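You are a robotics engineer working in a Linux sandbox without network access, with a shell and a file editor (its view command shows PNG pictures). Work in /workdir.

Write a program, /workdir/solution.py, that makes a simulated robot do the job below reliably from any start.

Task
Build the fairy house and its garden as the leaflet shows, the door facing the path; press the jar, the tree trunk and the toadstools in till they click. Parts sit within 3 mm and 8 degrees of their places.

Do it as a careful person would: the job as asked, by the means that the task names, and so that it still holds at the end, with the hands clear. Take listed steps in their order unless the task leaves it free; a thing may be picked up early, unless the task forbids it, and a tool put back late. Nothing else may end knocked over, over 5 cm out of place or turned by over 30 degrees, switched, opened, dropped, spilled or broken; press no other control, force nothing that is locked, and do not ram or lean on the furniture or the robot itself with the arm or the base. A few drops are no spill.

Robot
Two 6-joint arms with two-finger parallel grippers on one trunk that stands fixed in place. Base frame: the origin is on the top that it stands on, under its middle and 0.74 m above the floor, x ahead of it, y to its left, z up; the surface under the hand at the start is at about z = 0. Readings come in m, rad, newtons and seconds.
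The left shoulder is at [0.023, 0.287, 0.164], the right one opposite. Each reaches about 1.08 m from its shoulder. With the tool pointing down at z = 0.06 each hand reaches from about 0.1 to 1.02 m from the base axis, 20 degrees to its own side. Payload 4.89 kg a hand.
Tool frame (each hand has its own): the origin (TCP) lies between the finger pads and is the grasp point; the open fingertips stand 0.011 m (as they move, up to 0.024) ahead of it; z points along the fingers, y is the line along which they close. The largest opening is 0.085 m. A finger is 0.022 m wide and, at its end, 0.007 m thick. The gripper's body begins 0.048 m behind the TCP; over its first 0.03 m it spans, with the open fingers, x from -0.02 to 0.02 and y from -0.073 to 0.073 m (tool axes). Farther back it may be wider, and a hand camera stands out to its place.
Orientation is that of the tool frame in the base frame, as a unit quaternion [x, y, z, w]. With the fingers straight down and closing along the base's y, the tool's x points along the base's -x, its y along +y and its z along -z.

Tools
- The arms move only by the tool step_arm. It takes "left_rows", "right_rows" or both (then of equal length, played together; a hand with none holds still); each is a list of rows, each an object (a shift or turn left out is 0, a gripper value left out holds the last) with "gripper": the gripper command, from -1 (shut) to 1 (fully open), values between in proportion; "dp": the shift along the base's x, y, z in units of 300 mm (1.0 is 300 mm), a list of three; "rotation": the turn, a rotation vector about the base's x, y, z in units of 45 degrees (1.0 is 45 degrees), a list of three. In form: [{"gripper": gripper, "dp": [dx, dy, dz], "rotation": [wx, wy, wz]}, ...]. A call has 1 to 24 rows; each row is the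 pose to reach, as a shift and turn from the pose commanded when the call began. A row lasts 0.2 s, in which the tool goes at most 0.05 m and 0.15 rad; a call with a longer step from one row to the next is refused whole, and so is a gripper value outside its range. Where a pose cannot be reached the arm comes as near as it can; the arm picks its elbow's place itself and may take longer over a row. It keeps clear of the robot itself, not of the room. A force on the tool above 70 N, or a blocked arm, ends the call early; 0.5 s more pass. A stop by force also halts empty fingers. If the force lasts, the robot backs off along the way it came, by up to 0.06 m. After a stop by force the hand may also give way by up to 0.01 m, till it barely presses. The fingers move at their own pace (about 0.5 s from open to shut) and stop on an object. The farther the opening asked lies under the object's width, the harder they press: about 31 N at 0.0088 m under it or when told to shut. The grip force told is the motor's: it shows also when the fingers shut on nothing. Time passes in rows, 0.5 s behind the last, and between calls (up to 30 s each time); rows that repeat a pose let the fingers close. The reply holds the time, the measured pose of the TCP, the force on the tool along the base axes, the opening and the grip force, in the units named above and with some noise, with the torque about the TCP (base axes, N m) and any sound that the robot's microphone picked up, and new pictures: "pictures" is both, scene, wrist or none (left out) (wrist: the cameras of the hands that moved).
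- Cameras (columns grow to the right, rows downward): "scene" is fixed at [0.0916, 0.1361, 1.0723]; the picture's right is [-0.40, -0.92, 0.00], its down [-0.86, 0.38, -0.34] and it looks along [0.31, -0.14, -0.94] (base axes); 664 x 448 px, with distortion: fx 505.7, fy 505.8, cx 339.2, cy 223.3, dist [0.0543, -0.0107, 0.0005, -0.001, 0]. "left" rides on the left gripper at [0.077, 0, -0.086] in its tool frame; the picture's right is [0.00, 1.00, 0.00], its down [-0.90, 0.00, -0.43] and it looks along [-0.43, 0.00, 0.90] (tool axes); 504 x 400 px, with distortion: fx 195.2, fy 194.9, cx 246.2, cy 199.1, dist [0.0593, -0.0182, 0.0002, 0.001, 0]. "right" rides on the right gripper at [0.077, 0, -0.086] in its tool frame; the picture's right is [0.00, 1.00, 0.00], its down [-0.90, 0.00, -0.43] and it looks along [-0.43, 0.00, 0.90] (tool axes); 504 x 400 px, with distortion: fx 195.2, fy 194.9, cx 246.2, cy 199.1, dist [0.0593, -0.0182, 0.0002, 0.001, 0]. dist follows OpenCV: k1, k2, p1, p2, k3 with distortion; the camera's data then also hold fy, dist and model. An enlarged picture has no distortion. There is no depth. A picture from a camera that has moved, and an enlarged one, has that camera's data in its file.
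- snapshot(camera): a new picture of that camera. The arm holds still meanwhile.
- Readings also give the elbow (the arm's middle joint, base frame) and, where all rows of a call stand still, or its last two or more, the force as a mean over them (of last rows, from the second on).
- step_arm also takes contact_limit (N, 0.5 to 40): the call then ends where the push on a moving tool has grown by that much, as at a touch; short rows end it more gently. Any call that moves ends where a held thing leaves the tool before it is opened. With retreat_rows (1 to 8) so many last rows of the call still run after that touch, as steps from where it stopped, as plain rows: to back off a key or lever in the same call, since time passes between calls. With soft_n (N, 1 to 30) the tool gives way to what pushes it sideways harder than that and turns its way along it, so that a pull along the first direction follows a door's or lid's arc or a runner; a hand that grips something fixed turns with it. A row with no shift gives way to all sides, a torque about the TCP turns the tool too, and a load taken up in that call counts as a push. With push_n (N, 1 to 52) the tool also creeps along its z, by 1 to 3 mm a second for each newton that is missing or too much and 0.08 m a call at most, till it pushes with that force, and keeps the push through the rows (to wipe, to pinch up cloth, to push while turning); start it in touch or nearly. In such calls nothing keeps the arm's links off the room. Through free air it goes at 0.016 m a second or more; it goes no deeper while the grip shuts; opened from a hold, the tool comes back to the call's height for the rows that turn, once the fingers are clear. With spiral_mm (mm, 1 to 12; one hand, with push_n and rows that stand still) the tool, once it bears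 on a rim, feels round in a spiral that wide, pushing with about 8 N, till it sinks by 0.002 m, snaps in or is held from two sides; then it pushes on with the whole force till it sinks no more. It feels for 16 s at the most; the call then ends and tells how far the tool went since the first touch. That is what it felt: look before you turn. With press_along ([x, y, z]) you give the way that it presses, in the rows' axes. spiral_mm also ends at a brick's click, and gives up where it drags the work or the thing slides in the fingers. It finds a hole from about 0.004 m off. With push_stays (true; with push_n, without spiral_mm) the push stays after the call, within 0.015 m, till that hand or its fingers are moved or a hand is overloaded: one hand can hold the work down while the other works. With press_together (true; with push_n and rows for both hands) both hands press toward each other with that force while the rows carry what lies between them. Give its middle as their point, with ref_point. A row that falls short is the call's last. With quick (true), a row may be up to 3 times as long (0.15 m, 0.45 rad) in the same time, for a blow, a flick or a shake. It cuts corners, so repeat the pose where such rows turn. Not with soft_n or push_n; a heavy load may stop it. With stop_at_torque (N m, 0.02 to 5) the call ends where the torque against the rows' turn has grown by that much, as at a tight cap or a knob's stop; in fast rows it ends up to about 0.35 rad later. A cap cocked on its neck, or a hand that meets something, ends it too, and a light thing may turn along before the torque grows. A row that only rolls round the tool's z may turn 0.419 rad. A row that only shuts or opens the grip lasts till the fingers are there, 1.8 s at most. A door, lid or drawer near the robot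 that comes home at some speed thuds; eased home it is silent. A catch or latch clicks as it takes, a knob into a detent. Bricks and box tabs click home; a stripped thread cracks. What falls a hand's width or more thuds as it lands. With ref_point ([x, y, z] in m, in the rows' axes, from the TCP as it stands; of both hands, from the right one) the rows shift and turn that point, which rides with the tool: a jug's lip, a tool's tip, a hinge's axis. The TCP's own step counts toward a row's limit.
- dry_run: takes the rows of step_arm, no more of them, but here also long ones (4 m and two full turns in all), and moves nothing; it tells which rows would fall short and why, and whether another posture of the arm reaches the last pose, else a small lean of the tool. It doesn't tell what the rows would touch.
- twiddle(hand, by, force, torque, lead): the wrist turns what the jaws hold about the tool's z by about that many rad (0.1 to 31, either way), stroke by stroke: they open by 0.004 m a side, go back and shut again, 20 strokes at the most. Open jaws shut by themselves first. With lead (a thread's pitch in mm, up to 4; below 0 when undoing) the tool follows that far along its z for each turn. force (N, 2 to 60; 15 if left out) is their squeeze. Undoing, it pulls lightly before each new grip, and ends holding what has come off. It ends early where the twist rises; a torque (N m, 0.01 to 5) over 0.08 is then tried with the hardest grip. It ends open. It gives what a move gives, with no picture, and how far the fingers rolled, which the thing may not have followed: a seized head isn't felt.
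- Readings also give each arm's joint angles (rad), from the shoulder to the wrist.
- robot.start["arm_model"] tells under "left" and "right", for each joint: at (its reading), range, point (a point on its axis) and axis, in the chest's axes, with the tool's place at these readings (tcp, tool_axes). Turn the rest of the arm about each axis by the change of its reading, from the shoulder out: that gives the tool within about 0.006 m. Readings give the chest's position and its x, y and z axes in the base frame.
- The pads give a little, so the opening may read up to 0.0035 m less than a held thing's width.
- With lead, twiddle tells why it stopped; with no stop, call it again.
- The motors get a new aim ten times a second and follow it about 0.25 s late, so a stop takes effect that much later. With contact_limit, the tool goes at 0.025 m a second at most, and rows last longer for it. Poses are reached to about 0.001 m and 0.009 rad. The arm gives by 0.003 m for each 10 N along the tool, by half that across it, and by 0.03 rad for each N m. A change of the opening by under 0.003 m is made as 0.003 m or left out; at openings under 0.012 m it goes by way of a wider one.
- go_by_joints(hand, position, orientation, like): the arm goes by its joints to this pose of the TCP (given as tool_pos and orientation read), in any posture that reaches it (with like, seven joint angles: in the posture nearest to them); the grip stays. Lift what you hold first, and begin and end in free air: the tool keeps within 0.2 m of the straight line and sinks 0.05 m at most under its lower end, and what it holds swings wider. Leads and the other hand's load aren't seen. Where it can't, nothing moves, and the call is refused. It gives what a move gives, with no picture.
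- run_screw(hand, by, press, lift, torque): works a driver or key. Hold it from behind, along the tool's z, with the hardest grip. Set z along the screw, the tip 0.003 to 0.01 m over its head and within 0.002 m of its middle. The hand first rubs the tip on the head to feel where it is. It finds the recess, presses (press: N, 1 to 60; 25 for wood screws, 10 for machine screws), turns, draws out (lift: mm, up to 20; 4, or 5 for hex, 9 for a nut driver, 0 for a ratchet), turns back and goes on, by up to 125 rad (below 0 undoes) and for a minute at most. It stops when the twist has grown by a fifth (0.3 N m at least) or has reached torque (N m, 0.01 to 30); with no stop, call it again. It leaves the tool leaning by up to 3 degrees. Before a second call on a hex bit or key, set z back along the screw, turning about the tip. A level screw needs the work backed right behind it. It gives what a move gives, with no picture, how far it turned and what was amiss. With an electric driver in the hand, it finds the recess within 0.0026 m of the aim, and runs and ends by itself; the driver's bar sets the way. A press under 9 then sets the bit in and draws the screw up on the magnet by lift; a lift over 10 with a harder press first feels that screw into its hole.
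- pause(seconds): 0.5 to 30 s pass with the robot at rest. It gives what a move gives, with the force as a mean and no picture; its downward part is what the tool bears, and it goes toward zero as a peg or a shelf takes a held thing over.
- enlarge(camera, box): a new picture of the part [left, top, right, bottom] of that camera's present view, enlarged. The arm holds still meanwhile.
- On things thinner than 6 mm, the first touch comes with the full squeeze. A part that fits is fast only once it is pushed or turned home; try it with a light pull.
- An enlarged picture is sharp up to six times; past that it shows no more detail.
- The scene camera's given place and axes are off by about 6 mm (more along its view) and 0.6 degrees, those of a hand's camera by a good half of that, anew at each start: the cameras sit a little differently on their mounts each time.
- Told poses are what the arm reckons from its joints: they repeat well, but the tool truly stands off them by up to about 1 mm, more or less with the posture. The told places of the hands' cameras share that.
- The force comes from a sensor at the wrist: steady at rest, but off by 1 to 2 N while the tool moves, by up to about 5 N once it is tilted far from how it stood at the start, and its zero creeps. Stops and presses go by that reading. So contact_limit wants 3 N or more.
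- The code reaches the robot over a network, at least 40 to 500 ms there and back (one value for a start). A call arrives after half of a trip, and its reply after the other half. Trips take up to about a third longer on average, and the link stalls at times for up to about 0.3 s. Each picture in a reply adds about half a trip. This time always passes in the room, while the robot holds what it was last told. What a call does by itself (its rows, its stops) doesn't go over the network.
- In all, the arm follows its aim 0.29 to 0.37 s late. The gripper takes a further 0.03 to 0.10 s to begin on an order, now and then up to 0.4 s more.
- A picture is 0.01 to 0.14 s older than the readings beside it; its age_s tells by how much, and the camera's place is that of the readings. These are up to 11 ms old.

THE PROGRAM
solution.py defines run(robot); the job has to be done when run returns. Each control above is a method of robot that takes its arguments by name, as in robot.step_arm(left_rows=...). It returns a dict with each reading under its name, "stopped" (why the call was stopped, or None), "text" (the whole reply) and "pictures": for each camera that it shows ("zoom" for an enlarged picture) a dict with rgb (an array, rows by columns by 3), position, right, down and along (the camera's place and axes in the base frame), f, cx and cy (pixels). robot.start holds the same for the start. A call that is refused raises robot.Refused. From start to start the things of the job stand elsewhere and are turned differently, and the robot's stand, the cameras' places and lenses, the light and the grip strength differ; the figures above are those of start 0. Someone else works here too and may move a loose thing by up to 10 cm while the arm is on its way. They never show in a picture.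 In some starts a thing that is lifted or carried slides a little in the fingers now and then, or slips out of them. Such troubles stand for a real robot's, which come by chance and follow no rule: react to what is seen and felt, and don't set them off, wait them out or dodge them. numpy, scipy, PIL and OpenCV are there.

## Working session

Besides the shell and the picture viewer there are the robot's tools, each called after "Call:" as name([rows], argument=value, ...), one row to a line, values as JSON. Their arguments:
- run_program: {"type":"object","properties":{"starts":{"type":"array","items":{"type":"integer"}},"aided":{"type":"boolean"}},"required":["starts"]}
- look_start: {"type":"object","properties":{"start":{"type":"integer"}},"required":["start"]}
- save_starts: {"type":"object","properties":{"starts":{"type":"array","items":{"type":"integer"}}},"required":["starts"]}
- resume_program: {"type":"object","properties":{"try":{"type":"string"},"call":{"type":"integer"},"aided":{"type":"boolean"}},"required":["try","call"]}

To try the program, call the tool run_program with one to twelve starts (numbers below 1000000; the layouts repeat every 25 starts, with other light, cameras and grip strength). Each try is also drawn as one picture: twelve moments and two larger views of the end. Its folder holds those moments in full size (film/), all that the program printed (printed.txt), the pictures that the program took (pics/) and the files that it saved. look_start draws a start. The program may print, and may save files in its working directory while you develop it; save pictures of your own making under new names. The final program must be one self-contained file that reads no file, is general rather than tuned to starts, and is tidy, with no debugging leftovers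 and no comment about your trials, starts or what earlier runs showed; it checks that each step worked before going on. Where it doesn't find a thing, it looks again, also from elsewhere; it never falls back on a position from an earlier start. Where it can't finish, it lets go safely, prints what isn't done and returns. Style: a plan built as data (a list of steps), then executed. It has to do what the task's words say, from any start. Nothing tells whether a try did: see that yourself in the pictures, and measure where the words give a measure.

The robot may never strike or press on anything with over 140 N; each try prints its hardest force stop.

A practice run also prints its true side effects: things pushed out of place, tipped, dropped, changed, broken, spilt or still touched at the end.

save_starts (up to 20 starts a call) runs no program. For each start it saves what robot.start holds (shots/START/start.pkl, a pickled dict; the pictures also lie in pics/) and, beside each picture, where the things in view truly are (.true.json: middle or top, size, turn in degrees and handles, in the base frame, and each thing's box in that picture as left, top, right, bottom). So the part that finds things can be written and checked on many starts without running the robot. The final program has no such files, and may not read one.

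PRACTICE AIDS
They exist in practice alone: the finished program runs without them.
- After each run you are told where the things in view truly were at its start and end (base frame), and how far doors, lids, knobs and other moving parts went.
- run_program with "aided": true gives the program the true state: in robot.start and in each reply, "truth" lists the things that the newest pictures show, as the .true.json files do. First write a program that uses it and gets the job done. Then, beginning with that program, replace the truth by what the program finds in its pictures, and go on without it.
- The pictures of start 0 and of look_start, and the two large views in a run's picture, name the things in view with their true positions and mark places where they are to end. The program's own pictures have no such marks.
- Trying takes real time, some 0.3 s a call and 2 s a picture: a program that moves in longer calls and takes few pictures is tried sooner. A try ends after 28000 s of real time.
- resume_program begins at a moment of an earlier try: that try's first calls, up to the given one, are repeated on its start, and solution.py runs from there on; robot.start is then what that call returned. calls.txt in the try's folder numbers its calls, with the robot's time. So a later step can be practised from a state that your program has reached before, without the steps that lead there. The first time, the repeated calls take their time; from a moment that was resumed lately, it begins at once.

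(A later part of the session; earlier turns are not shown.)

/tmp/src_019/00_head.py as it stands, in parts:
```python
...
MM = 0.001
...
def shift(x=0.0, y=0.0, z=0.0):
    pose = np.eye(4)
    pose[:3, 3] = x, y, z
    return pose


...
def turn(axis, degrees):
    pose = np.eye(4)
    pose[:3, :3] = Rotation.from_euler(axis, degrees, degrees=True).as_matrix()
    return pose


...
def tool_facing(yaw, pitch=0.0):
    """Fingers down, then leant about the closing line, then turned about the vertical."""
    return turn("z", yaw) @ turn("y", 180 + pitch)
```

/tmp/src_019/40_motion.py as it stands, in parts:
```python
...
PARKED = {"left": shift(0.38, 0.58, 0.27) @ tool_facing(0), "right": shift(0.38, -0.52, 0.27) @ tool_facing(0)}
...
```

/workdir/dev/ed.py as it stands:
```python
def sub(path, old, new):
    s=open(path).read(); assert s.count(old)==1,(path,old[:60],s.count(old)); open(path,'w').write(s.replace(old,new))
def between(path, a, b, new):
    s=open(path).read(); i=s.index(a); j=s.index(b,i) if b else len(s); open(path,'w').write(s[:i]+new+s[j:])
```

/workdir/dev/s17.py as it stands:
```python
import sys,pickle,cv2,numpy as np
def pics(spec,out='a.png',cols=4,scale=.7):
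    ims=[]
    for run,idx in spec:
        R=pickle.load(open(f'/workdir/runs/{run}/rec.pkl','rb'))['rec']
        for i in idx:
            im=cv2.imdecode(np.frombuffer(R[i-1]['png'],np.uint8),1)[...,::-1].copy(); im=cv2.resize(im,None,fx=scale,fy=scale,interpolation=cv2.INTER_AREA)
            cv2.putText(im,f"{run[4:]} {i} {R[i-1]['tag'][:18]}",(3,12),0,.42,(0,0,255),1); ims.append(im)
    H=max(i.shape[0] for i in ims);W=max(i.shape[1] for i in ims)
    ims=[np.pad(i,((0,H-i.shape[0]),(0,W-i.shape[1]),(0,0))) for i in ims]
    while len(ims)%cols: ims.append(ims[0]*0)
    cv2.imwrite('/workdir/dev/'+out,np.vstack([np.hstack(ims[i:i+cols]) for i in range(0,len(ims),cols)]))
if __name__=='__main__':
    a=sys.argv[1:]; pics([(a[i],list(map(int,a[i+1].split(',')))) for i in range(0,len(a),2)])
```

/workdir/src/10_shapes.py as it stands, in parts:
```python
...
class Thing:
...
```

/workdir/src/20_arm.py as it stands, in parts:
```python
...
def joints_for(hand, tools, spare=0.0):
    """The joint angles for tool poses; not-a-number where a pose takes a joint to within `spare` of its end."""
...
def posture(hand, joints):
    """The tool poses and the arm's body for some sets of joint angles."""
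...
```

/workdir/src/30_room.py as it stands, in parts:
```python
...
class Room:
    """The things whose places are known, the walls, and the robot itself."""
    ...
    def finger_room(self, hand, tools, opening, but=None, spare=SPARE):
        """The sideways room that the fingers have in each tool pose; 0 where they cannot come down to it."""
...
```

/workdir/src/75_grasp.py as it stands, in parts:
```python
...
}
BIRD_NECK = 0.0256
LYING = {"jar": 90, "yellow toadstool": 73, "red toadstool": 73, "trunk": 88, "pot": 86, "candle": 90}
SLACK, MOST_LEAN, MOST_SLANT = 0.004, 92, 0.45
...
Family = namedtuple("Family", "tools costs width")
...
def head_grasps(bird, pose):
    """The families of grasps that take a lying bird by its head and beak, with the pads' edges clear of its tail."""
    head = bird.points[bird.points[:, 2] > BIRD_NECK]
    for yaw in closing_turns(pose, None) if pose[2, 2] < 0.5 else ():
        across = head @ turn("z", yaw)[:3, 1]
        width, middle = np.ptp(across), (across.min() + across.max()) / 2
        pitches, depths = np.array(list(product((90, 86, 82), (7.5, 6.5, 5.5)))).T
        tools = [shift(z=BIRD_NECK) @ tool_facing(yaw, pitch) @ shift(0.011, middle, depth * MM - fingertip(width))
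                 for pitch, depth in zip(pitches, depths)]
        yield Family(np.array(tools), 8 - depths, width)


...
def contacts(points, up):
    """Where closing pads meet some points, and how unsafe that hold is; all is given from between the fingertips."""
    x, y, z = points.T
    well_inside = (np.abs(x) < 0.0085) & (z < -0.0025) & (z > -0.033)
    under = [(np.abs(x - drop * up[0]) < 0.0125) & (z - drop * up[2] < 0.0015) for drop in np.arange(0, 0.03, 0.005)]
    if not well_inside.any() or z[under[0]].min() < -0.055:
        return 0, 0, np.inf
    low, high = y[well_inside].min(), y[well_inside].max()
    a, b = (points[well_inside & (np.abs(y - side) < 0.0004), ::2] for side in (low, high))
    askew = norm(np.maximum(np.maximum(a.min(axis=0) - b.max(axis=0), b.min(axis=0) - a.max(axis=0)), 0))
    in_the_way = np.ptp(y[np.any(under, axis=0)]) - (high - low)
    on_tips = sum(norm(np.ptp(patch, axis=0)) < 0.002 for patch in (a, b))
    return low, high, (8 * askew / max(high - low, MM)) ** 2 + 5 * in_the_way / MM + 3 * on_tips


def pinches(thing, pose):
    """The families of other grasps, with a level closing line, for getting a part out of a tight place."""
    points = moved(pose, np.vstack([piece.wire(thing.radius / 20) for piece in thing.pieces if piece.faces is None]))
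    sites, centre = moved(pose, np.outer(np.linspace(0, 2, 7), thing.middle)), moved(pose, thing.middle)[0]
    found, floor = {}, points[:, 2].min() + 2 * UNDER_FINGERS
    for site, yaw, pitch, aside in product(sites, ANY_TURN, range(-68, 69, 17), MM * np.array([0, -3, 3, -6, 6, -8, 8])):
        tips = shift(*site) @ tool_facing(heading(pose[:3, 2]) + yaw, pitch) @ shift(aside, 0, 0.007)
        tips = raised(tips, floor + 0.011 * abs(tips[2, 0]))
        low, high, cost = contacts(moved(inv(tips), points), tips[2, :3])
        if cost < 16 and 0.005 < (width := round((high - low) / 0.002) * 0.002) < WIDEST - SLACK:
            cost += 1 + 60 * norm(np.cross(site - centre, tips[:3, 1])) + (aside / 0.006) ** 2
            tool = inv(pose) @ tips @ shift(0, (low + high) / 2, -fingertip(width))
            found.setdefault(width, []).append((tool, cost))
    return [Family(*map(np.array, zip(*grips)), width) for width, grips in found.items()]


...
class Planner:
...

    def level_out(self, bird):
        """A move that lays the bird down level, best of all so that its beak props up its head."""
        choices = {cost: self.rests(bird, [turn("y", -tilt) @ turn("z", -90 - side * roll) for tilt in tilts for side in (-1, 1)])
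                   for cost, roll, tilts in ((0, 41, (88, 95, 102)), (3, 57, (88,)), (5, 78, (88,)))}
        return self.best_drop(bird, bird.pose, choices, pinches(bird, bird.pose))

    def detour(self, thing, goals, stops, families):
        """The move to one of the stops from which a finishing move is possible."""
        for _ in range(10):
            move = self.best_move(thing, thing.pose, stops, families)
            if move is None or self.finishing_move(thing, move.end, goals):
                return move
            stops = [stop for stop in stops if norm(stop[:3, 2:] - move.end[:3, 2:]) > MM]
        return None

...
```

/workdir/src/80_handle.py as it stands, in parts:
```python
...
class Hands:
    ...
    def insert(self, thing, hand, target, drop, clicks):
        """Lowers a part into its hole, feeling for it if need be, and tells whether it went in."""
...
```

```bash
cd /workdir && cat src/70_find.py && sed -n 1,123p src/55_fit.py
```

```text
# ---------------------------------------------------------------- keeping track of the things

SURE, LIKELY = 0.5, 0.34                 # scores of a match
CONVINCING = 0.62                        # merit of a match
SIDES = {"left": 1, "right": -1}
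TABLE_MIDDLE = np.array([0.4, 0.05, 0.0])
MOUNT_PLAY = np.array([0.003] * 3 + [0.006] * 3)
LEVEL_NUDGE = np.array([0.003, 0.003, 1e-4, 1e-6, 1e-6, 0.03])
SLIDE = np.array([0.003, 0.0003, 0.003, 0.015, 0.15, 0.03])
SWIVEL = np.array([0.001, 0.0005, 0.001, 0.1, 0.05, 0.15])
SEARCH_ORDER = ["roof", "crown", "arch", "trunk", "pot", "bird", "yellow toadstool", "red toadstool", "jar", "candle", "fence"]


class Finder:
    """Keeps the poses of the things in the room up to date."""

    def __init__(self, eyes):
        self.eyes, self.arms, self.room = eyes, eyes.arms, eyes.room

    def hand_for(self, place):
        beside = place[1] - (TABLE_MIDDLE if self.room.slab.pose is None else self.room.slab.centre)[1]
        return self.arms.active if self.arms.active and abs(beside) < 0.13 else "left" if beside >= 0 else "right"

    def sweep(self, place, radius, distance, count, taken=(), **wishes):
        """Pictures of a place from several sides."""
        views = []
        for _ in range(count):
            views.append(self.eyes.look(self.hand_for(place), place, radius, distance, taken=[*taken, *views], **wishes))
        return views

    def find_support(self, thing, views, place, span):
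        others = [other for other in self.room.known(thing) if not other.built]
        match = pinpoint(thing, best_views(views, place, 5), others, place, span, Relief([]), 4)
        if match.merit > CONVINCING:
            self.move(thing, match.pose)
        return match.merit > CONVINCING

    def move(self, thing, pose):
        """Notes a new pose; what is built on the slab goes with it."""
        for part in self.room.parts:
            if thing is self.room.slab and part.built:
                part.pose = pose @ inv(thing.pose) @ part.pose
        thing.pose = pose

    def find_slab(self):
        """Finds the slab and the leaflet from high up."""
        views, slab = [], self.room.slab
        for across in (0, 0.12, -0.12):
            views += self.sweep(TABLE_MIDDLE + (0, across, 0), 0.34, 0.42, 2, views, lean=14)
            if (self.find_support(slab, views, TABLE_MIDDLE, 0.24)
                    and self.find_support(self.room.leaflet, views, slab.centre + (0.2, 0, 0), 0.2)):
                return views
        raise Setback("the slab and the leaflet are not to be seen")

    def check_slab(self):
        """Measures the slab's pose anew, and gives the pictures."""
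        slab = self.room.slab
        views = self.sweep(slab.centre + 0.02 * UP, 0.15, 0.32, 3)
        fit = refine(slab, slab.pose, views, self.room.known(slab), FLATLY)
        if fit.support > 0.45:
            self.move(slab, fit.pose)
        elif not self.find_support(slab, views, slab.centre, 0.13):
            raise Setback("the slab is not to be seen")
        return views

    def calibrate(self, hand):
        """Measures how a camera sits on its hand, from pictures of the slab with the hand turned several ways."""
        slab, views = self.room.slab, []
        for yaw, azimuth in ((-70, 90), (0, 180), (70, 270), (0, 0)):
            tools = np.array([shift(*(slab.centre + distance * direction(azimuth, lean))) @ tool_facing(yaw + 25 * SIDES[hand])
                              @ shift(*-CAMERA[:3, 3]) for lean in (14, 0) for distance in (0.27, 0.31)])
            for tool in tools[self.room.aloft(hand, tools, WIDEST, spare=SPARE)][:1]:
                self.arms.go(hand, tool)
                views.append(self.eyes.shoot(hand, slab.centre, 0.13))
        if len(views) < 2 or not self.find_support(slab, views, slab.centre, 0.04):
            raise Setback("the slab is not where it was")
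        fit = refine(slab, slab.pose, views, [], FLATLY, reaches=(7, 6, 4, 3, 2, 1.2, 0.8, 0.8), mount_leeway=MOUNT_PLAY)
        if fit.support < 0.45:
            raise Setback("the pictures of the slab do not agree")
        slab.pose, self.eyes.mounts[hand] = fit.pose, self.eyes.mounts[hand] @ fit.mount
        return views

    def map_the_table(self):
        """Finds the slab, the leaflet, the two boards and all parts."""
        views, slab, beside = self.find_slab(), self.room.slab, {}
        for hand, side in SIDES.items():
            views += self.calibrate(hand)
            beside[hand] = slab.centre + (-0.03, 0.27 * side, 0)
            views += self.sweep(beside[hand], 0.2, 0.38, 3)
        views += self.sweep(slab.centre, 0.2, 0.38, 2)
        for view in views:
            view.camera = view.told @ self.eyes.mounts[view.hand]
        self.room.leaflet.pose = refine(self.room.leaflet, self.room.leaflet.pose, views, [slab], FLATLY, reaches=(8, 5, 3, 2)).pose
        for hand, place in beside.items():
            board = self.room.things[hand + " board"]
            if not (self.find_support(board, views, place, 0.15)
                    or self.find_support(board, self.sweep(place, 0.3, 0.42, 3, views), place, 0.25)):
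                raise Setback(f"the {board.name} is not to be seen")
        self.search(views, slab.centre, 0.6)
        self.search_everywhere(views)

    def search(self, views, place, span):
        """Looks for the missing parts in some pictures, and goes closer where these leave a doubt."""
        for least in (SURE, LIKELY):
            for kind in SEARCH_ORDER:
                wanted = [part for part in self.room.missing() if part.kind == kind]
                for hunch in hunches(wanted[0], views, self.room.known(), place, span, 3 + 2 * len(wanted)) if wanted else ():
                    match = pinpoint(wanted[0], best_views(views, hunch), self.room.known(), hunch, 0.027, self.room.ground(hunch), 2)
                    if match.score > least:
                        wanted[0].pose = match.pose
                        if least == SURE or self.examine(wanted[0]):
                            wanted.pop(0)
                    if not wanted:
                        break

    def search_everywhere(self, taken=()):
        for ahead, across in product((0.05, -0.13), (-0.2, -0.4, 0, 0.2, 0.4)):
            if self.room.missing():
                place = self.room.slab.centre + (ahead, across, 0)
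                with suppress(Setback):
                    self.search(self.sweep(place, 0.15, 0.32, 3, taken), place, 0.2)

    def examine(self, thing):
        """Looks closely at a part where it is thought to be, and tells whether it is there."""
        place, others, jar = thing.centre, self.room.known(thing), thing.kind == "jar"
        views = []

        def look(count):
            views.extend(self.sweep(place, thing.radius + 0.022, 0.22, count, views, thing=thing, lean=45 if jar else 27))

        for count in (2, 1):
            look(count)
            match = pinpoint(thing, views, others, place, 0.02, self.room.ground(place), guesses=[thing.pose])
            if not 0.25 < match.score < SURE + 0.05:
                break
        if match.score < LIKELY + 0.06:
            thing.pose, thing.trail = None, (place,)
            return False
        pose = match.pose
        if thing.kind == "bird":
            pose = refine(thing, pose @ turn("z", beak_turn(thing, pose, views)), views, others).pose
            pose = pose @ turn("z", beak_turn(thing, pose, views))
        pose = self.room.settled(thing, thing.upright(pose))
        if jar:
            pose = max(pose, pose @ UPENDED, key=lambda way: stonework(way, views))
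            while (door := door_turn(pose, views)) is None and pose[2, 2] > 0.99 and len(views) < 6:
                look(1)
            thing.facing_known = door is not None and pose[2, 2] > 0.99
            pose = pose @ turn("z", door or 0)
        thing.pose = pose
        return True

    def look_round(self, place):
        """Checks the loose parts near a place, and searches there for those that are missing."""
        views = self.sweep(place, 0.15, 0.32, 3)
        doubtful = {part: part.pose for part in self.room.parts
                    if part.pose is not None and not part.built and len(near := best_views(views, part.centre)) > 1
                    and agreement(part, part.pose, near, self.room.known(part)) < 0.25}
        for part in doubtful:
            part.pose = None
        self.search(views, place, 0.22)
        for part, pose in doubtful.items():
            part.pose = pose if part.pose is None else part.pose

    def locate(self, thing):
        """Measures a part's pose, searching ever wider if it is not where it was."""
        if thing.pose is not None and self.examine(thing):
            return
        for place in [*thing.trail, None]:
            self.search_everywhere() if place is None else self.look_round(place * (1, 1, 0))
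            if thing.pose is not None and self.examine(thing):
                return
        raise Setback(f"the {thing.name} is not to be seen")

    def track(self, thing, hand, place, radius, held=()):
        """Checks from where the hand is that a thing has not been moved, and corrects a part's place."""
        view = self.eyes.shoot(hand, place, radius)
        others = [*self.room.known(thing), *held]
        fit = refine(thing, thing.pose, [view], others, LEVEL_NUDGE, reaches=(3, 2, 1.2, 0.8, 0.8))
        if fit.support < 0.35 or norm(moved(fit.pose, thing.middle)[0] - thing.centre) > 0.004:
            raise Setback(f"the {thing.name} is not where it was")
        thing.pose = thing.pose if thing is self.room.slab else fit.pose

    def in_hand(self, thing, hand, grip, by_the_head):
        """The tool's pose in the frame of the part that it holds, which may have slid from `grip`."""
        tool = self.arms.tool(hand)
        pose = tool @ inv(grip)
        view = self.eyes.shoot(hand, moved(pose, thing.middle)[0], thing.radius + 0.012)
        pads = tool @ shift(-0.008 * by_the_head, 0, fingertip(view.opening) - 0.007)
        fit = refine(thing, pose, [view], self.room.known(), SWIVEL if by_the_head else SLIDE, pads,
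                     reaches=(4, 3, 2, 1.2, 0.8, 0.6))
        if fit.support < 0.35:
            raise Setback(f"the {thing.name} has slid in the fingers")
        seen = inv(fit.pose) @ tool
        return turn("z", heading(grip[:3, 1]) - heading(seen[:3, 1])) @ seen


# ---------------------------------------------------------------- fitting shapes to pictures

Stroke = namedtuple("Stroke", "depth piece points own")
Fit = namedtuple("Fit", "pose mount support")
FREELY = np.array([0.01, 0.01, 0.01, 0.3, 0.3, 0.3])
FLATLY = np.array([0.01, 0.01, 1e-6, 1e-6, 1e-6, 0.1])


def strokes(view, pieces, pose, own, others=()):
    """The pieces to be painted: not glass, not those sunk into other things, and no prints that face away."""
    found, depth = [], None
    for piece in pieces:
        middle = moved(pose, piece.middle)[0]
        if piece.faces is None:
            sunk = any(host.faces is None and host.size > piece.size and host.contains(local)
                       for other in others if norm(other.centre - middle) < other.radius
                       for local in moved(inv(other.pose), middle) for host in other.pieces)
            depth = None if sunk or piece.colour == "glass" else 9.0 if piece.size > 0.15 else norm(middle - view.eye)
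        if depth is not None and (piece.faces is None or unit(view.eye - middle) @ pose[:3, :3] @ piece.faces > 0.3):
            found.append(Stroke(depth, piece, moved(pose, piece.points), own))
    return found


def surroundings(view, others):
    """The strokes for the hand and for the other things in a view."""
    near = [other for other in others
            if angle(other.centre - view.eye, view.ray(view.size / 2)) < view.spread + 70 * other.radius / norm(other.centre - view.eye)]
    return (strokes(view, gripper(round(view.opening, 3)).pieces, view.tool, False)
            + [stroke for other in near for stroke in strokes(view, other.pieces, other.pose, False, set(near) - {other})])


def paint(layers, project, size):
    """Paints strokes from far to near; gives the image of their numbers (-1 for none) and their outlines."""
    layers = sorted(layers, key=lambda stroke: -stroke.depth)
    image, hulls = np.full(size[::-1], -1, np.int16), []
    for number, stroke in enumerate(layers):
        pixels = np.clip(project(stroke.points), -2e4, 2e4)
        hulls.append(cv2.convexHull(pixels.astype(np.float32), returnPoints=False)[:, 0])
        cv2.fillConvexPoly(image, np.rint(pixels[hulls[-1]] * 16).astype(np.int32), number, shift=4)
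    return layers, image, hulls


def outline(layers, view):
    """Points on the visible outlines of a thing's own strokes, their outward normals and their colours."""
    layers, image, hulls = paint(layers, view.project, view.size)
    colours = np.array([stroke.piece.colour for stroke in layers] + ["none"])
    points, normals, inks = [np.zeros((0, 3))], [np.zeros((0, 2))], [colours[:0]]
    for number, (stroke, hull) in enumerate(zip(layers, hulls)):
        if not stroke.own or len(hull) < 3:
            continue
        corners = stroke.points[np.r_[hull, hull[0]]]
        sides = np.diff(view.project(corners), axis=0)
        run = np.r_[0, np.cumsum(norm(sides, axis=1))]
        along = np.interp(np.linspace(0, run[-1], int(min(run[-1] / 4 + 4, 400)), endpoint=False), run, np.arange(len(run)))
        index = along.astype(int)
        spots = corners[index] + (along - index)[:, None] * (corners[index + 1] - corners[index])
        outward, pixels = unit(sides[index] @ [[0, -1], [1, 0]]), view.project(spots)
        inner, outer = (image[tuple(np.clip(np.rint(pixels + reach * outward), 0, view.size - 1).astype(int).T[::-1])]
                        for reach in (-1.2, 2))
        seen = view.shows(pixels) & (inner == number) & (outer < number) & (colours[outer] != stroke.piece.colour)
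        points.append(spots[seen])
        normals.append(outward[seen])
        inks.append(colours[inner[seen]])
    return np.vstack(points), np.vstack(normals), np.concatenate(inks)


def find_edges(view, pixels, normals, inks, reach):
    """How far along its normal the picture's edge lies from each outline pixel, and how clear that edge is."""
    steps = np.linspace(-1, 1, 2 * int(min(reach + 3, 24)) + 1) * (reach + 3)
    track = (pixels[:, None] + steps[:, None] * normals[:, None]).astype(np.float32)
    profile = cv2.remap(view.smooth, track, None, cv2.INTER_LINEAR, borderMode=cv2.BORDER_REPLICATE)
    slope = norm(np.gradient(profile @ OPPONENT, axis=1), axis=-1) / (profile.mean(axis=(1, 2))[:, None] + 25)
    own = np.take_along_axis(view.likeness(profile), np.array([COLOUR_INDEX[ink] for ink in inks])[:, None, None], -1)[..., 0]
    wide = np.pad(own, ((0, 0), (3, 3)), mode="edge")
    worth = slope * (0.25 + np.maximum(wide[:, :-6] - wide[:, 6:], -0.2)) * np.exp(-0.5 * (steps / reach * 1.3) ** 2)
    worth[:, 1:-1] *= (slope[:, 1:-1] >= slope[:, :-2]) & (slope[:, 1:-1] >= slope[:, 2:])
    best, rows = worth[:, 1:-1].argmax(axis=1) + 1, np.arange(len(pixels))
    before, peak, after = (slope[rows, best + k] for k in (-1, 0, 1))
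    fraction = np.clip(0.5 * (before - after) / np.minimum(before - 2 * peak + after, -1e-9), -0.5, 0.5)
    return steps[best] + fraction * (steps[1] - steps[0]), np.clip(worth[rows, best] / 0.02, 0, 1)


def refine(thing, pose, views, others, leeway=FREELY, frame=None, reaches=(4, 3, 2, 1.2, 0.8, 0.8), mount_leeway=1e-6):
    """Moves a thing's outline onto the edges in the views.

    `leeway` is how far it may be expected to shift along and turn about the axes of `frame`;
    `mount_leeway` is the same for the camera on its mount.  Gives the pose, the mount's change,
    and the share of the outline that has a clear edge under it.
    """
    frame = shift(*moved(pose, thing.middle)[0]) if frame is None else frame
    stiffness = np.r_[leeway, np.broadcast_to(mount_leeway, 6)] ** -2.0
    change, start, cameras, support = np.zeros(12), pose, [view.camera for view in views], 0.0
    settings = [surroundings(view, others) for view in views]
    for reach in reaches:
        rows, misses, weights, scales = [], [], [], []
        for view, setting in zip(views, settings):
            points, normals, inks = outline(setting + strokes(view, thing.pieces, pose, True, others), view)
            if len(points) == 0:
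                continue
            local = moved(inv(view.camera), points)
            density = view.focal / local[:, 2]
            miss, clear = find_edges(view, view.project(points), normals, inks, max(reach * MM * density.mean(), 2.0))
            pull = np.c_[normals, -np.sum(normals * local[:, :2], axis=1) / local[:, 2]]
            framed = pull @ view.camera[:3, :3].T @ frame[:3, :3]
            rows.append(np.c_[framed, np.cross(moved(inv(frame), points), framed), -pull, -np.cross(local, pull)])
            misses.append(miss / density)
            weights.append(clear)
            scales.append(np.maximum(0.3 * reach * MM, 0.6 / density))
        if not rows:
            break
        rows, misses, weights, scales = map(np.concatenate, (rows, misses, weights, scales))
        step = np.zeros(12)
        for _ in range(6):
            trust = weights / (1 + ((misses - rows @ step) / scales) ** 2) / (3 * scales) ** 2
            step = np.linalg.solve(rows.T * trust @ rows + np.diag(stiffness), rows.T * trust @ misses - stiffness * change)
        change += step
        support = float(np.sum(weights * (np.abs(misses - rows @ step) < 2 * scales)) / max(len(weights), 40))
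        pose = frame @ twist(change[:6]) @ inv(frame) @ start
        for view, camera in zip(views, cameras):
            view.camera = camera @ twist(change[6:])
    return Fit(pose, twist(change[6:]), support)
```

```bash
cd /workdir/dev && cat > s33.py <<'E'
from load import *
room=Room([Thing("slab","slab"),Thing("leaflet","leaflet")])
for hand,pose in PARKED.items(): room.resting_arm[hand]=np.hstack(posture(hand,joints_for(hand,pose[None]))[1])[0]
room.leaflet.pose=shift(.6,0,0)@turn('z',-90)
print('rows y, cols x from 0.10 step 0.02; digit = number of yaws (of 12) for vertical tool with left / right')
for y in np.arange(.56,-.57,-.04):
    s=''
    for hand in ('left','right'):
        for x in np.arange(.10,.52,.02):
            T=np.array([shift(x,y,.03)@tool_facing(a) for a in range(0,360,30)])
            n=(room.finger_room(hand,T,.03)>0).sum(); s+='.123456789abc'[n]
        s+='   '
    print('%5.2f'%y,s)
E
python3 s33.py; cd ..; python3 dev/s17.py 022_start22 44,45 2>&1 | tail -3; (cd dev; python3 s17.py 022_start22 44,45)
```

```text
rows y, cols x from 0.10 step 0.02; digit = number of yaws (of 12) for vertical tool with left / right
 0.56 .........bbbbccccbbbb   .....................   
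 0.52 ..........bbcccbbbbbb   .....................   
 0.48 ...........cbbbbbbbbb   .....................   
 0.44 ...........bbbbbbbbbb   .....................   
 0.40 ...........bbbbbccccc   .....................   
 0.36 ...........cccccccbbb   ...................b.   
 0.32 ..........bbbbbbbbbbb   ..................bbb   
 0.28 .........bbbbbbbbbbbb   ................bbbbc   
 0.24 .......cccbbbbbbbbbbb   ...............abbccc   
 0.20 .....bbbbbccccccccccb   ...........358abccccc   
 0.16 8abbbbbbbbbbbbbbccccc   ........33599bbcccccc   
 0.12 336abcbbbbbbbbbbbbbbb   ......5889abbccccccbb   
 0.08 ..339bccbbbbbbbbbbbbb   ......bbbbbccccccbbbb   
 0.04 ....49ccccbbbbbbbbbbb   ......bbbbcccccbbbbbb   
-0.00 .....8abcccccbbbbbbbb   .....8abcccccbbbbbbbb   
-0.04 ......bbbbcccccbbbbbb   ....49ccccbbbbbbbbbbb   
-0.08 ......9abbbccccccbbbb   ..339bccbbbbbbbbbbbbb   
-0.12 ......44689bbccccccbb   336abcbbbbbbbbbbbbbbb   
-0.16 .........3499bbcccccc   8abbbbbbbbbbbbbbccccc   
-0.20 ...........379bbccccc   .....bbbbbccccccccccb   
-0.24 ...............bbbccc   .......cccbbbbbbbbbbb   
-0.28 ................bbbbc   .........bbbbbbbbbbbb   
-0.32 ..................bbb   ..........bbbbbbbbbbb   
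-0.36 ...................9.   ...........cccccccbbb   
-0.40 .....................   ...........bbbbbccccc   
-0.44 .....................   ...........bbbbbbbbbb   
-0.48 .....................   ...........cbbbbbbbbb   
-0.52 .....................   ..........bbcccbbbbbb   
-0.56 .....................   .........bbbbccccbbb.   
```

View /workdir/dev/a.png

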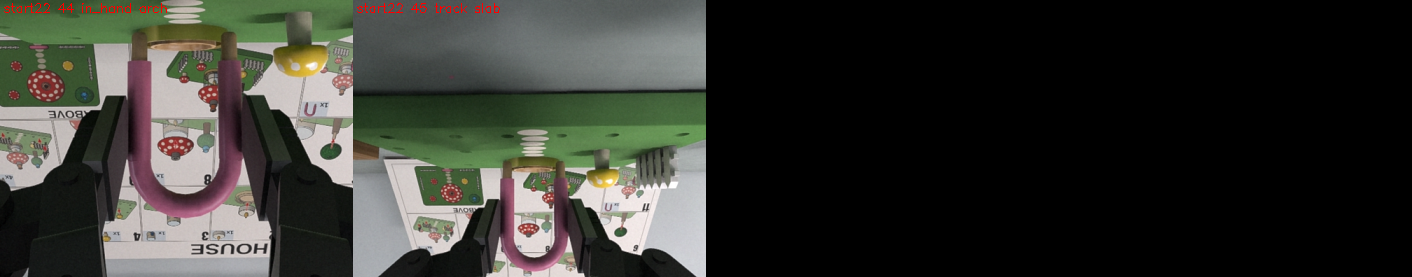

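```bash
cd /workdir && cat src/50_view.py; cat dev/rec.py | cut -c1-220
```

```text
# ---------------------------------------------------------------- taking pictures

PICTURE = np.array([504, 400])
LEANS = [direction(azimuth, lean) for lean in (14, 27, 45) for azimuth in range(0, 360, 30)] + [UP]
LOOKS = np.array([tool_facing(yaw, pitch) for yaw in range(-180, 180, 20) for pitch in (-30, -15, 0, 15, 30, 45)])


class View:
    """An undistorted picture from a hand's camera, with the pose of the camera and of the hand."""

    def __init__(self, picture, hand, mount, tool, opening):
        self.rgb = np.asarray(picture["rgb"], np.uint8)
        self.focal, self.middle = picture["f"], np.array([picture["cx"], picture["cy"]])
        self.told = shift(*picture["position"])
        self.told[:3, :3] = np.c_[picture["right"], picture["down"], picture["along"]]
        self.camera = self.told @ mount
        self.hand, self.tool, self.opening = hand, tool, opening
        self.smooth = cv2.GaussianBlur(self.rgb.astype(np.float32), (0, 0), 0.9)
        self.size = np.array(self.rgb.shape[1::-1])
        self.spread = np.degrees(np.arctan(norm(self.size) / 2 / self.focal))
        self.cast = np.zeros(3, np.float32)
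        self.balance(self.smooth[::8, ::8].reshape(-1, 3))

    def balance(self, sample):
        """Finds the picture's colour cast and exposure from the large surfaces in it."""
        self.cast[2] = np.median(tints(sample)[:, 2])
        for _ in range(3):
            chances = self.likeness(sample)[:, GROUNDS, None]
            off = tints(sample)[:, None] - self.cast - MEANS[GROUNDS]
            self.cast += np.sum(chances * off, axis=(0, 1)) / (chances.sum() + 0.1 * len(sample))

    @property
    def eye(self):
        return self.camera[:3, 3]

    def project(self, points):
        local = (points - self.eye) @ self.camera[:3, :3]
        return local[..., :2] / np.maximum(local[..., 2:], 0.01) * self.focal + self.middle

    def shows(self, pixels, border=2):
        return ((pixels > border) & (pixels < self.size - 1 - border)).all(axis=-1)

    def ray(self, pixels):
        return np.insert((pixels - self.middle) / self.focal, 2, 1.0, axis=-1) @ self.camera[:3, :3].T

    def likeness(self, rgb):
        """For each pixel, the chance that it shows each of the colours."""
        seen, weights = tints(rgb).reshape(-1, 3) - self.cast, SPREADS ** -2
        off = seen ** 2 @ weights.T - 2 * seen @ (MEANS * weights).T + np.sum(MEANS ** 2 * weights, axis=1)
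        odds = (1 + off / 6) ** -4.5 / SPREADS.prod(axis=1)
        return (odds @ PASSES_FOR / odds.sum(axis=1, keepdims=True)).reshape(*rgb.shape[:-1], -1)


class Eyes:
    def __init__(self, robot, arms):
        self.robot, self.arms, self.room = robot, arms, arms.room
        self.mounts = {hand: np.eye(4) for hand in PARKED}

    def shoot(self, hand, target, radius):
        """An enlarged picture of the ball round a target, from where the hand is."""
        lens, tool = self.robot.start["pictures"][hand], self.arms.tool(hand)
        local = moved(inv(tool @ CAMERA), target)[0]
        half = np.clip(lens["f"] * radius / local[2], PICTURE[1] / 12, PICTURE[1] / 2) * PICTURE / PICTURE[1]
        middle = np.clip(local[:2] / local[2] * lens["f"] + (lens["cx"], lens["cy"]), half, PICTURE - half)
        box = [int(round(edge)) for edge in (*(middle - half), *(middle + half))]
        picture = self.robot.enlarge(camera=hand, box=box)["pictures"]["zoom"]
        return View(picture, hand, self.mounts[hand], tool, self.arms.opening(hand))

    def viewpoint(self, hand, target, radius, distance, taken=(), lean=27, thing=None):
        """A free tool pose for seeing a target: from a new side, at about this lean, and with little travel."""
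        sides = np.array(LEANS)
        cost = np.abs(angle(sides, UP) - lean) / 15 + 2 * self.room.whims(len(sides))
        for view in taken:
            cost = cost + np.maximum(0, 48 - angle(sides, view.eye - target)) / 6
        sight = target + sides[:, None] * np.arange(0.012, 0.25, 0.004)[:, None]
        cost = cost + 3 * sum(~self.room.relief(thing).below(sight, margin, 0) for margin in (0, 0.01))
        tools, costs = [], []
        for (way, way_cost), farther in product(zip(sides, cost), (0, 0.03, 0.06, 0.1)):
            cameras = shift(*(target + way * (distance + farther))) @ LOOKS @ shift(*-CAMERA[:3, 3])
            local = -way @ (cameras @ CAMERA)[:, :3, :3]
            spread = np.degrees(np.arctan(radius / (distance + farther)))
            across, down = np.degrees(np.arctan2(local[:, :2], local[:, 2:])).T
            framed = (down + min(spread, 22) < 6) & (down > -32) & (np.abs(across) < max(40 - spread, 14))
            tools.append(cameras[framed])
            costs.append((way_cost + 20 * farther + np.abs(across) / 40 + np.abs(down + 14) / 40)[framed])
        tools, costs = np.concatenate(tools), np.concatenate(costs)
        travel = joints_for(hand, tools) - joints_for(hand, self.arms.tool(hand))
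        costs = costs + np.nan_to_num(norm(travel, axis=1), nan=99) + angle(tools[:, :3, 2], -UP) / 40
        for best in islice(self.usable(hand, tools, np.argsort(costs), target, radius), 8):
            if self.arms.way(hand, self.arms.tool(hand), tools[best]) is not None:
                return tools[best], costs[best]
        return None, np.inf

    def usable(self, hand, tools, order, target, radius):
        """Goes through the numbers of the tool poses that are free and have the target in sight."""
        for batch in np.array_split(order, len(order) // 50 + 1):
            for opening in (WIDEST, 0):
                batch = batch[self.room.aloft(hand, tools[batch], opening, spare=SPARE)]
            if len(batch):
                yield from batch[self.room.in_sight(hand, tools[batch], target, radius)]

    def look(self, hand, target, radius, distance=0.22, **wishes):
        """Goes to a viewpoint and takes a picture; the other hand takes over if this one cannot get there."""
        tool, cost = self.viewpoint(hand, target, radius, distance, **wishes)
        if cost > 9:
            other_tool, other_cost = self.viewpoint(OTHER[hand], target, radius, distance, **wishes)
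            if other_cost + 4 < cost:
                hand, tool = OTHER[hand], other_tool
        if tool is None:
            raise Setback("no camera can be brought to see the place")
        self.arms.go(hand, tool)
        self.arms.grip(hand, WIDEST)
        return self.shoot(hand, target, radius)




# ---- dev only: recording
import sys, pickle, time, traceback
REC=[]; PR=[]; XY=[]; STATE={'robot':None,'tag':'','truth':None,'b':None}
def log(*a):
    b=STATE['b']; print('%6.1f'%b.arms.reading['t'],*a,file=LOG,flush=True)
def V6(T): return np.r_[T[:3,3]*1000,np.degrees(cv2.Rodrigues(T[:3,:3])[0][:,0])].round(1).tolist()
def desc(th,pose=None):
    pose=th.pose if pose is None else pose
    if pose is None: return 'None'
    return '%s tilt %.0f dir %.0f yaw %.0f'%((moved(pose,th.middle)[0]*1000).round(1).tolist(),angle(pose[:3,2],UP),heading(pose[:3,2]),heading(pose[:3,0]))
KINDS={'garden slab':'slab','small electric candle':'candle','spotted roof':'roof','chimney pot':'pot','tree crown':'crown','little bird':'bird','picket fence':'fence','garden arch':'arch','cottage jar':'jar','tree trunk
def truth_things(truth):
    out=[]
    for t in truth:
        if t['name'] in KINDS:
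            th=Thing(KINDS[t['name']],KINDS[t['name']]); R=turn('z',float(t['yaw']))@turn('x',float(t['tilt'])); th.pose=shift(*t['centre'])@R@shift(*-th.middle); out.append(th)
    return out
def vs_truth(th,pose=None):
    pose=th.pose if pose is None else pose
    if pose is None or not STATE['truth']: return ''
    c=moved(pose,th.middle)[0]; L=[t for t in STATE['truth'] if KINDS.get(t['name'],'').split()[-1:]==th.kind.split()[-1:]]
    if not L: return '| not in truth'
    t=min(L,key=lambda t:norm(c-t['centre'])); return '| err %s true tilt %s yaw %s'%(((c-t['centre'])*1000).round(1).tolist(),t['tilt'],t['yaw'])
class Spy:
    def __init__(s,r): s.r=r; s.start=r.start; s.Refused=r.Refused; s.n=0
    def enlarge(s,**k):
        s.n+=1; o=s.r.enlarge(**k); STATE['truth']=o.get('truth'); return o
    def step_arm(s,**k):
        if STATE['b'].arms.reading['t']>2300: raise TimeoutError
        s.n+=1; o=s.r.step_arm(**k); h='left' if 'left_rows' in k else 'right'
        extra=[l[:110] for l in o.get('text','').split('\n') if l.startswith(('heard','the ')) ]
        if STATE['tag'].startswith('press '): PR.append('%.1f/%s%s'%(o[h+'_tool_pos'][2]*1000,','.join('%.0f'%x for x in np.array(o[h+'_force'])-STATE['b'].arms.idle_force),' SNAP' if extra else '')); XY.append(o[h+'_too
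        if o['stopped'] or extra and not STATE['tag'].startswith('press ') or 'push_n' in k: print('%6.1f'%o['t'],'   #%d'%s.n,{a:b for a,b in k.items() if 'rows' not in a and a!='press_along'},np.round(np.array(o[h+'_to
        return o
def wrap(cls,name,before=None,after=None):
    f=getattr(cls,name)
    def g(self,*a,**k):
        old=STATE['tag']; STATE['tag']=name+' '+(a[0].name if a and hasattr(a[0],'name') else '') if name not in('shoot','lower','grip') else old
        if before: before(self,*a,**k)
        try: r=f(self,*a,**k)
        except Setback as e: log('  !',name,e); raise
        finally: STATE['tag']=old
        if after: after(self,r,*a,**k)
        return r
    setattr(cls,name,g)
def _shot(self,v,*a,**k):
    REC.append(dict(tag=STATE['tag'],hand=v.hand,png=cv2.imencode('.png',v.rgb)[1].tobytes(),f=v.focal,middle=v.middle,told=v.told,camera=v.camera,tool=v.tool,opening=v.opening,truth=STATE['truth'],t=self.arms.reading['t
wrap(Eyes,'shoot',after=_shot)
LAST={}
_pin,_ref=pinpoint,refine
def pinpoint(*a,**k):
    m=_pin(*a,**k); LAST['score']=m.score
    if STATE['tag'].startswith(('search','find_support')): log('    hunch',a[0].kind,'%.2f'%m.score,desc(a[0],m.pose) if m.pose is not None else None)
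    return m
def refine(*a,**k):
    f=_ref(*a,**k); LAST['support']=f.support; LAST['fit']=f; LAST['from']=a[1]; return f
wrap(Finder,'examine',after=lambda s,r,th:log('examine',th.name,'pic',len(REC),'%.2f'%LAST['score'],desc(th),th.facing_known,vs_truth(th)))
wrap(Finder,'track',after=lambda s,r,th,*a:log('track',th.name,'pic',len(REC),'sup %.2f'%LAST['support'],'moved',((th.centre-moved(LAST['from'],th.middle)[0])*1000).round(1).tolist(),vs_truth(th)))
wrap(Finder,'in_hand',after=lambda s,r,th,h,g,ro:log('in_hand',th.name,'pic',len(REC),'sup %.2f'%LAST['support'],'foot moved',((s.arms.tool(h)@inv(r)-s.arms.tool(h)@inv(g))[:3,3]*1000).round(1).tolist(),'rot %.0f'%norm(V
wrap(Finder,'calibrate',after=lambda s,r,h:log('calibrate',h,len(r),'sup %.2f'%LAST['support'],V6(s.eyes.mounts[h]),desc(s.room.slab),vs_truth(s.room.slab)))
for _n in('search','find_support','find_slab','look_round','search_everywhere'): wrap(Finder,_n)
wrap(Finder,'check_slab',after=lambda s,r:log('check_slab','sup %.2f'%LAST['support'],desc(s.room.slab),vs_truth(s.room.slab)))
wrap(Finder,'map_the_table',after=lambda s,r:[log('mapped',t.name,desc(t)) for t in s.room.things.values()])
def _plan(name):
    return lambda s,th,m,*a:log(name,th.name,'#%d'%s.arms.robot.n,m.hand,'cost %.1f'%m.cost,'w %.0f'%(m.family.width*1000),'open %.0f/%.0f'%(m.pick_opening*1000,m.put_opening*1000),'lean %.0f/%.0f'%tuple(angle((p@m.grip)
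wrap(Hands,'transfer',before=_plan('PLAN')); wrap(Hands,'adjust',before=_plan('ADJUST'))
_rc=Builder.recover
def _recover(self,step):
    if sys.exc_info()[0] is not Setback: log(traceback.format_exc())
    _rc(self,step)
Builder.recover=_recover
wrap(Arms,'lower',after=lambda s,r,h,p:log('  lower short %.1f'%(r*1000)))
wrap(Hands,'pick_up',after=lambda s,r,th,m:log('  holding %.1f'%(s.arms.opening(m.hand)*1000)))
wrap(Arms,'press',before=lambda s,h,f,t:(PR.clear(),XY.clear(),XY.append(s.tool(h)[:2,3]),PR.append('%.1f'%(s.tool(h)[2,3]*1000))),after=lambda s,r,h,f,t:log('  press',f,'%.1f:'%(t*1000),' '.join(PR),'drift',((np.array(X
wrap(Hands,'press_home',before=lambda s,th:log('PRESS',th.name))
wrap(Builder,'build',after=lambda s,r,st:log('BUILT',st.name,(s.misfit(st)[1]*1000).round(1).tolist(),'%.1f'%s.misfit(st)[2],'cpu %.0f'%time.process_time()))
wrap(Builder,'inspect',after=lambda s,r:log('inspect',[x.name for x in r]))
_init=Builder.__init__
def _i(self,robot): _init(self,robot); STATE['b']=self
Builder.__init__=_i
_run=run
def run(robot):
    global LOG
    LOG=open('log.txt','w')
    try: _run(Spy(robot))
    except Exception: traceback.print_exc(); print(traceback.format_exc(),file=LOG)
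    finally: LOG.close(); pickle.dump(dict(rec=REC,truth=robot.start.get('truth')),open('rec.pkl','wb')); print(len(REC),'pictures, t',STATE['b'].arms.reading['t'],'cpu %.0f'%time.process_time())
```

```bash
cd /workdir && rm -rf /tmp/src_022 && cp -r src /tmp/src_022 && cat > /tmp/e.py <<'E'
import sys; sys.path.insert(0,'dev')
from ed import *
g='src/75_grasp.py'
sub(g,'"pot": 86, "candle": 90}','"pot": 86, "candle": 90, "bird": 84}')
sub(g,'''        width, middle = np.ptp(across), (across.min() + across.max()) / 2
        pitches, depths = np.array(list(product((90, 86, 82), (7.5, 6.5, 5.5)))).T
''','''        width, middle = min(np.ptp(across), HEAD_AND_BEAK), (across.min() + across.max()) / 2
        pitches, depths = np.array(list(product((82, 86, 90, 97, 104, 110), (7.5, 6.5, 5.5, 4.5)))).T
''')
sub(g,'yield Family(np.array(tools), 8 - depths, width)','yield Family(np.array(tools), 0.5 + (7.5 - depths) ** 2 / 2, width)')
sub(g,'BIRD_NECK = 0.0256','BIRD_NECK, HEAD_AND_BEAK = 0.0256, 0.015')
sub(g,'(8 * askew / max(high - low, MM)) ** 2','(16 * askew / max(high - low, MM)) ** 2')
sub(g,'''def pinches(thing, pose):''','''def pinches(thing, pose, daring):''')
sub(g,'if cost < 16 and','if cost < daring and')
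between(g,'    def level_out(self, bird):','class_end_marker' if False else '    def detour(self','')
E
cat dev/ed.py; cat dev/s29.py
```

```text
def sub(path, old, new):
    s=open(path).read(); assert s.count(old)==1,(path,old[:60],s.count(old)); open(path,'w').write(s.replace(old,new))
def between(path, a, b, new):
    s=open(path).read(); i=s.index(a); j=s.index(b,i) if b else len(s); open(path,'w').write(s[:i]+new+s[j:])
from s24 import *
import time
class Rb: start={}
for run,i in (('016_start21',126),('016_start2',83),('016_start13',102)):
    room=room_at(run,i); arms=Arms(Rb,room); arms.active='left'; pl=Planner(arms); th=room.things['bird']; c=th.centre; hd=heading(th.pose[:3,2])
    seat=room.slab.pose@shift(*np.r_[TRUNK_SEAT,89]*MM)
    for tilt,roll in ((88,49),(88,132),(88,147),(88,168),(88,-161),(103,168),(107,-169),(110,-161),(110,-19)):
        A=turn('z',hd+180)@turn('y',-tilt)@turn('z',-roll); A=shift(*-moved(A,th.middle)[0])@A; th.pose=shift(c[0],c[1],-moved(A,th.points)[:,2].min())@A
        t=time.time(); m=pl.plan(th,[seat])
        if m is None: print(run,tilt,roll,None); continue
        print(run,tilt,roll,m.hand,'cost %.1f w %.1f open %.0f'%(m.cost,m.family.width*1000,m.pick_opening*1000),'lean %.0f/%.0f'%tuple(angle((p@m.grip)[:3,2],-UP) for p in(th.pose,m.end)),'closing vs axis %.0f'%angle(m.grip[:3,1],UP),'end tilt %.0f roll %.0f low %.1f'%(angle(m.end[:3,2],UP),heading(m.end[2,:3]),1000*moved(m.end,th.points)[:,2].min()),'%.0fs'%(time.time()-t),flush=True)
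```

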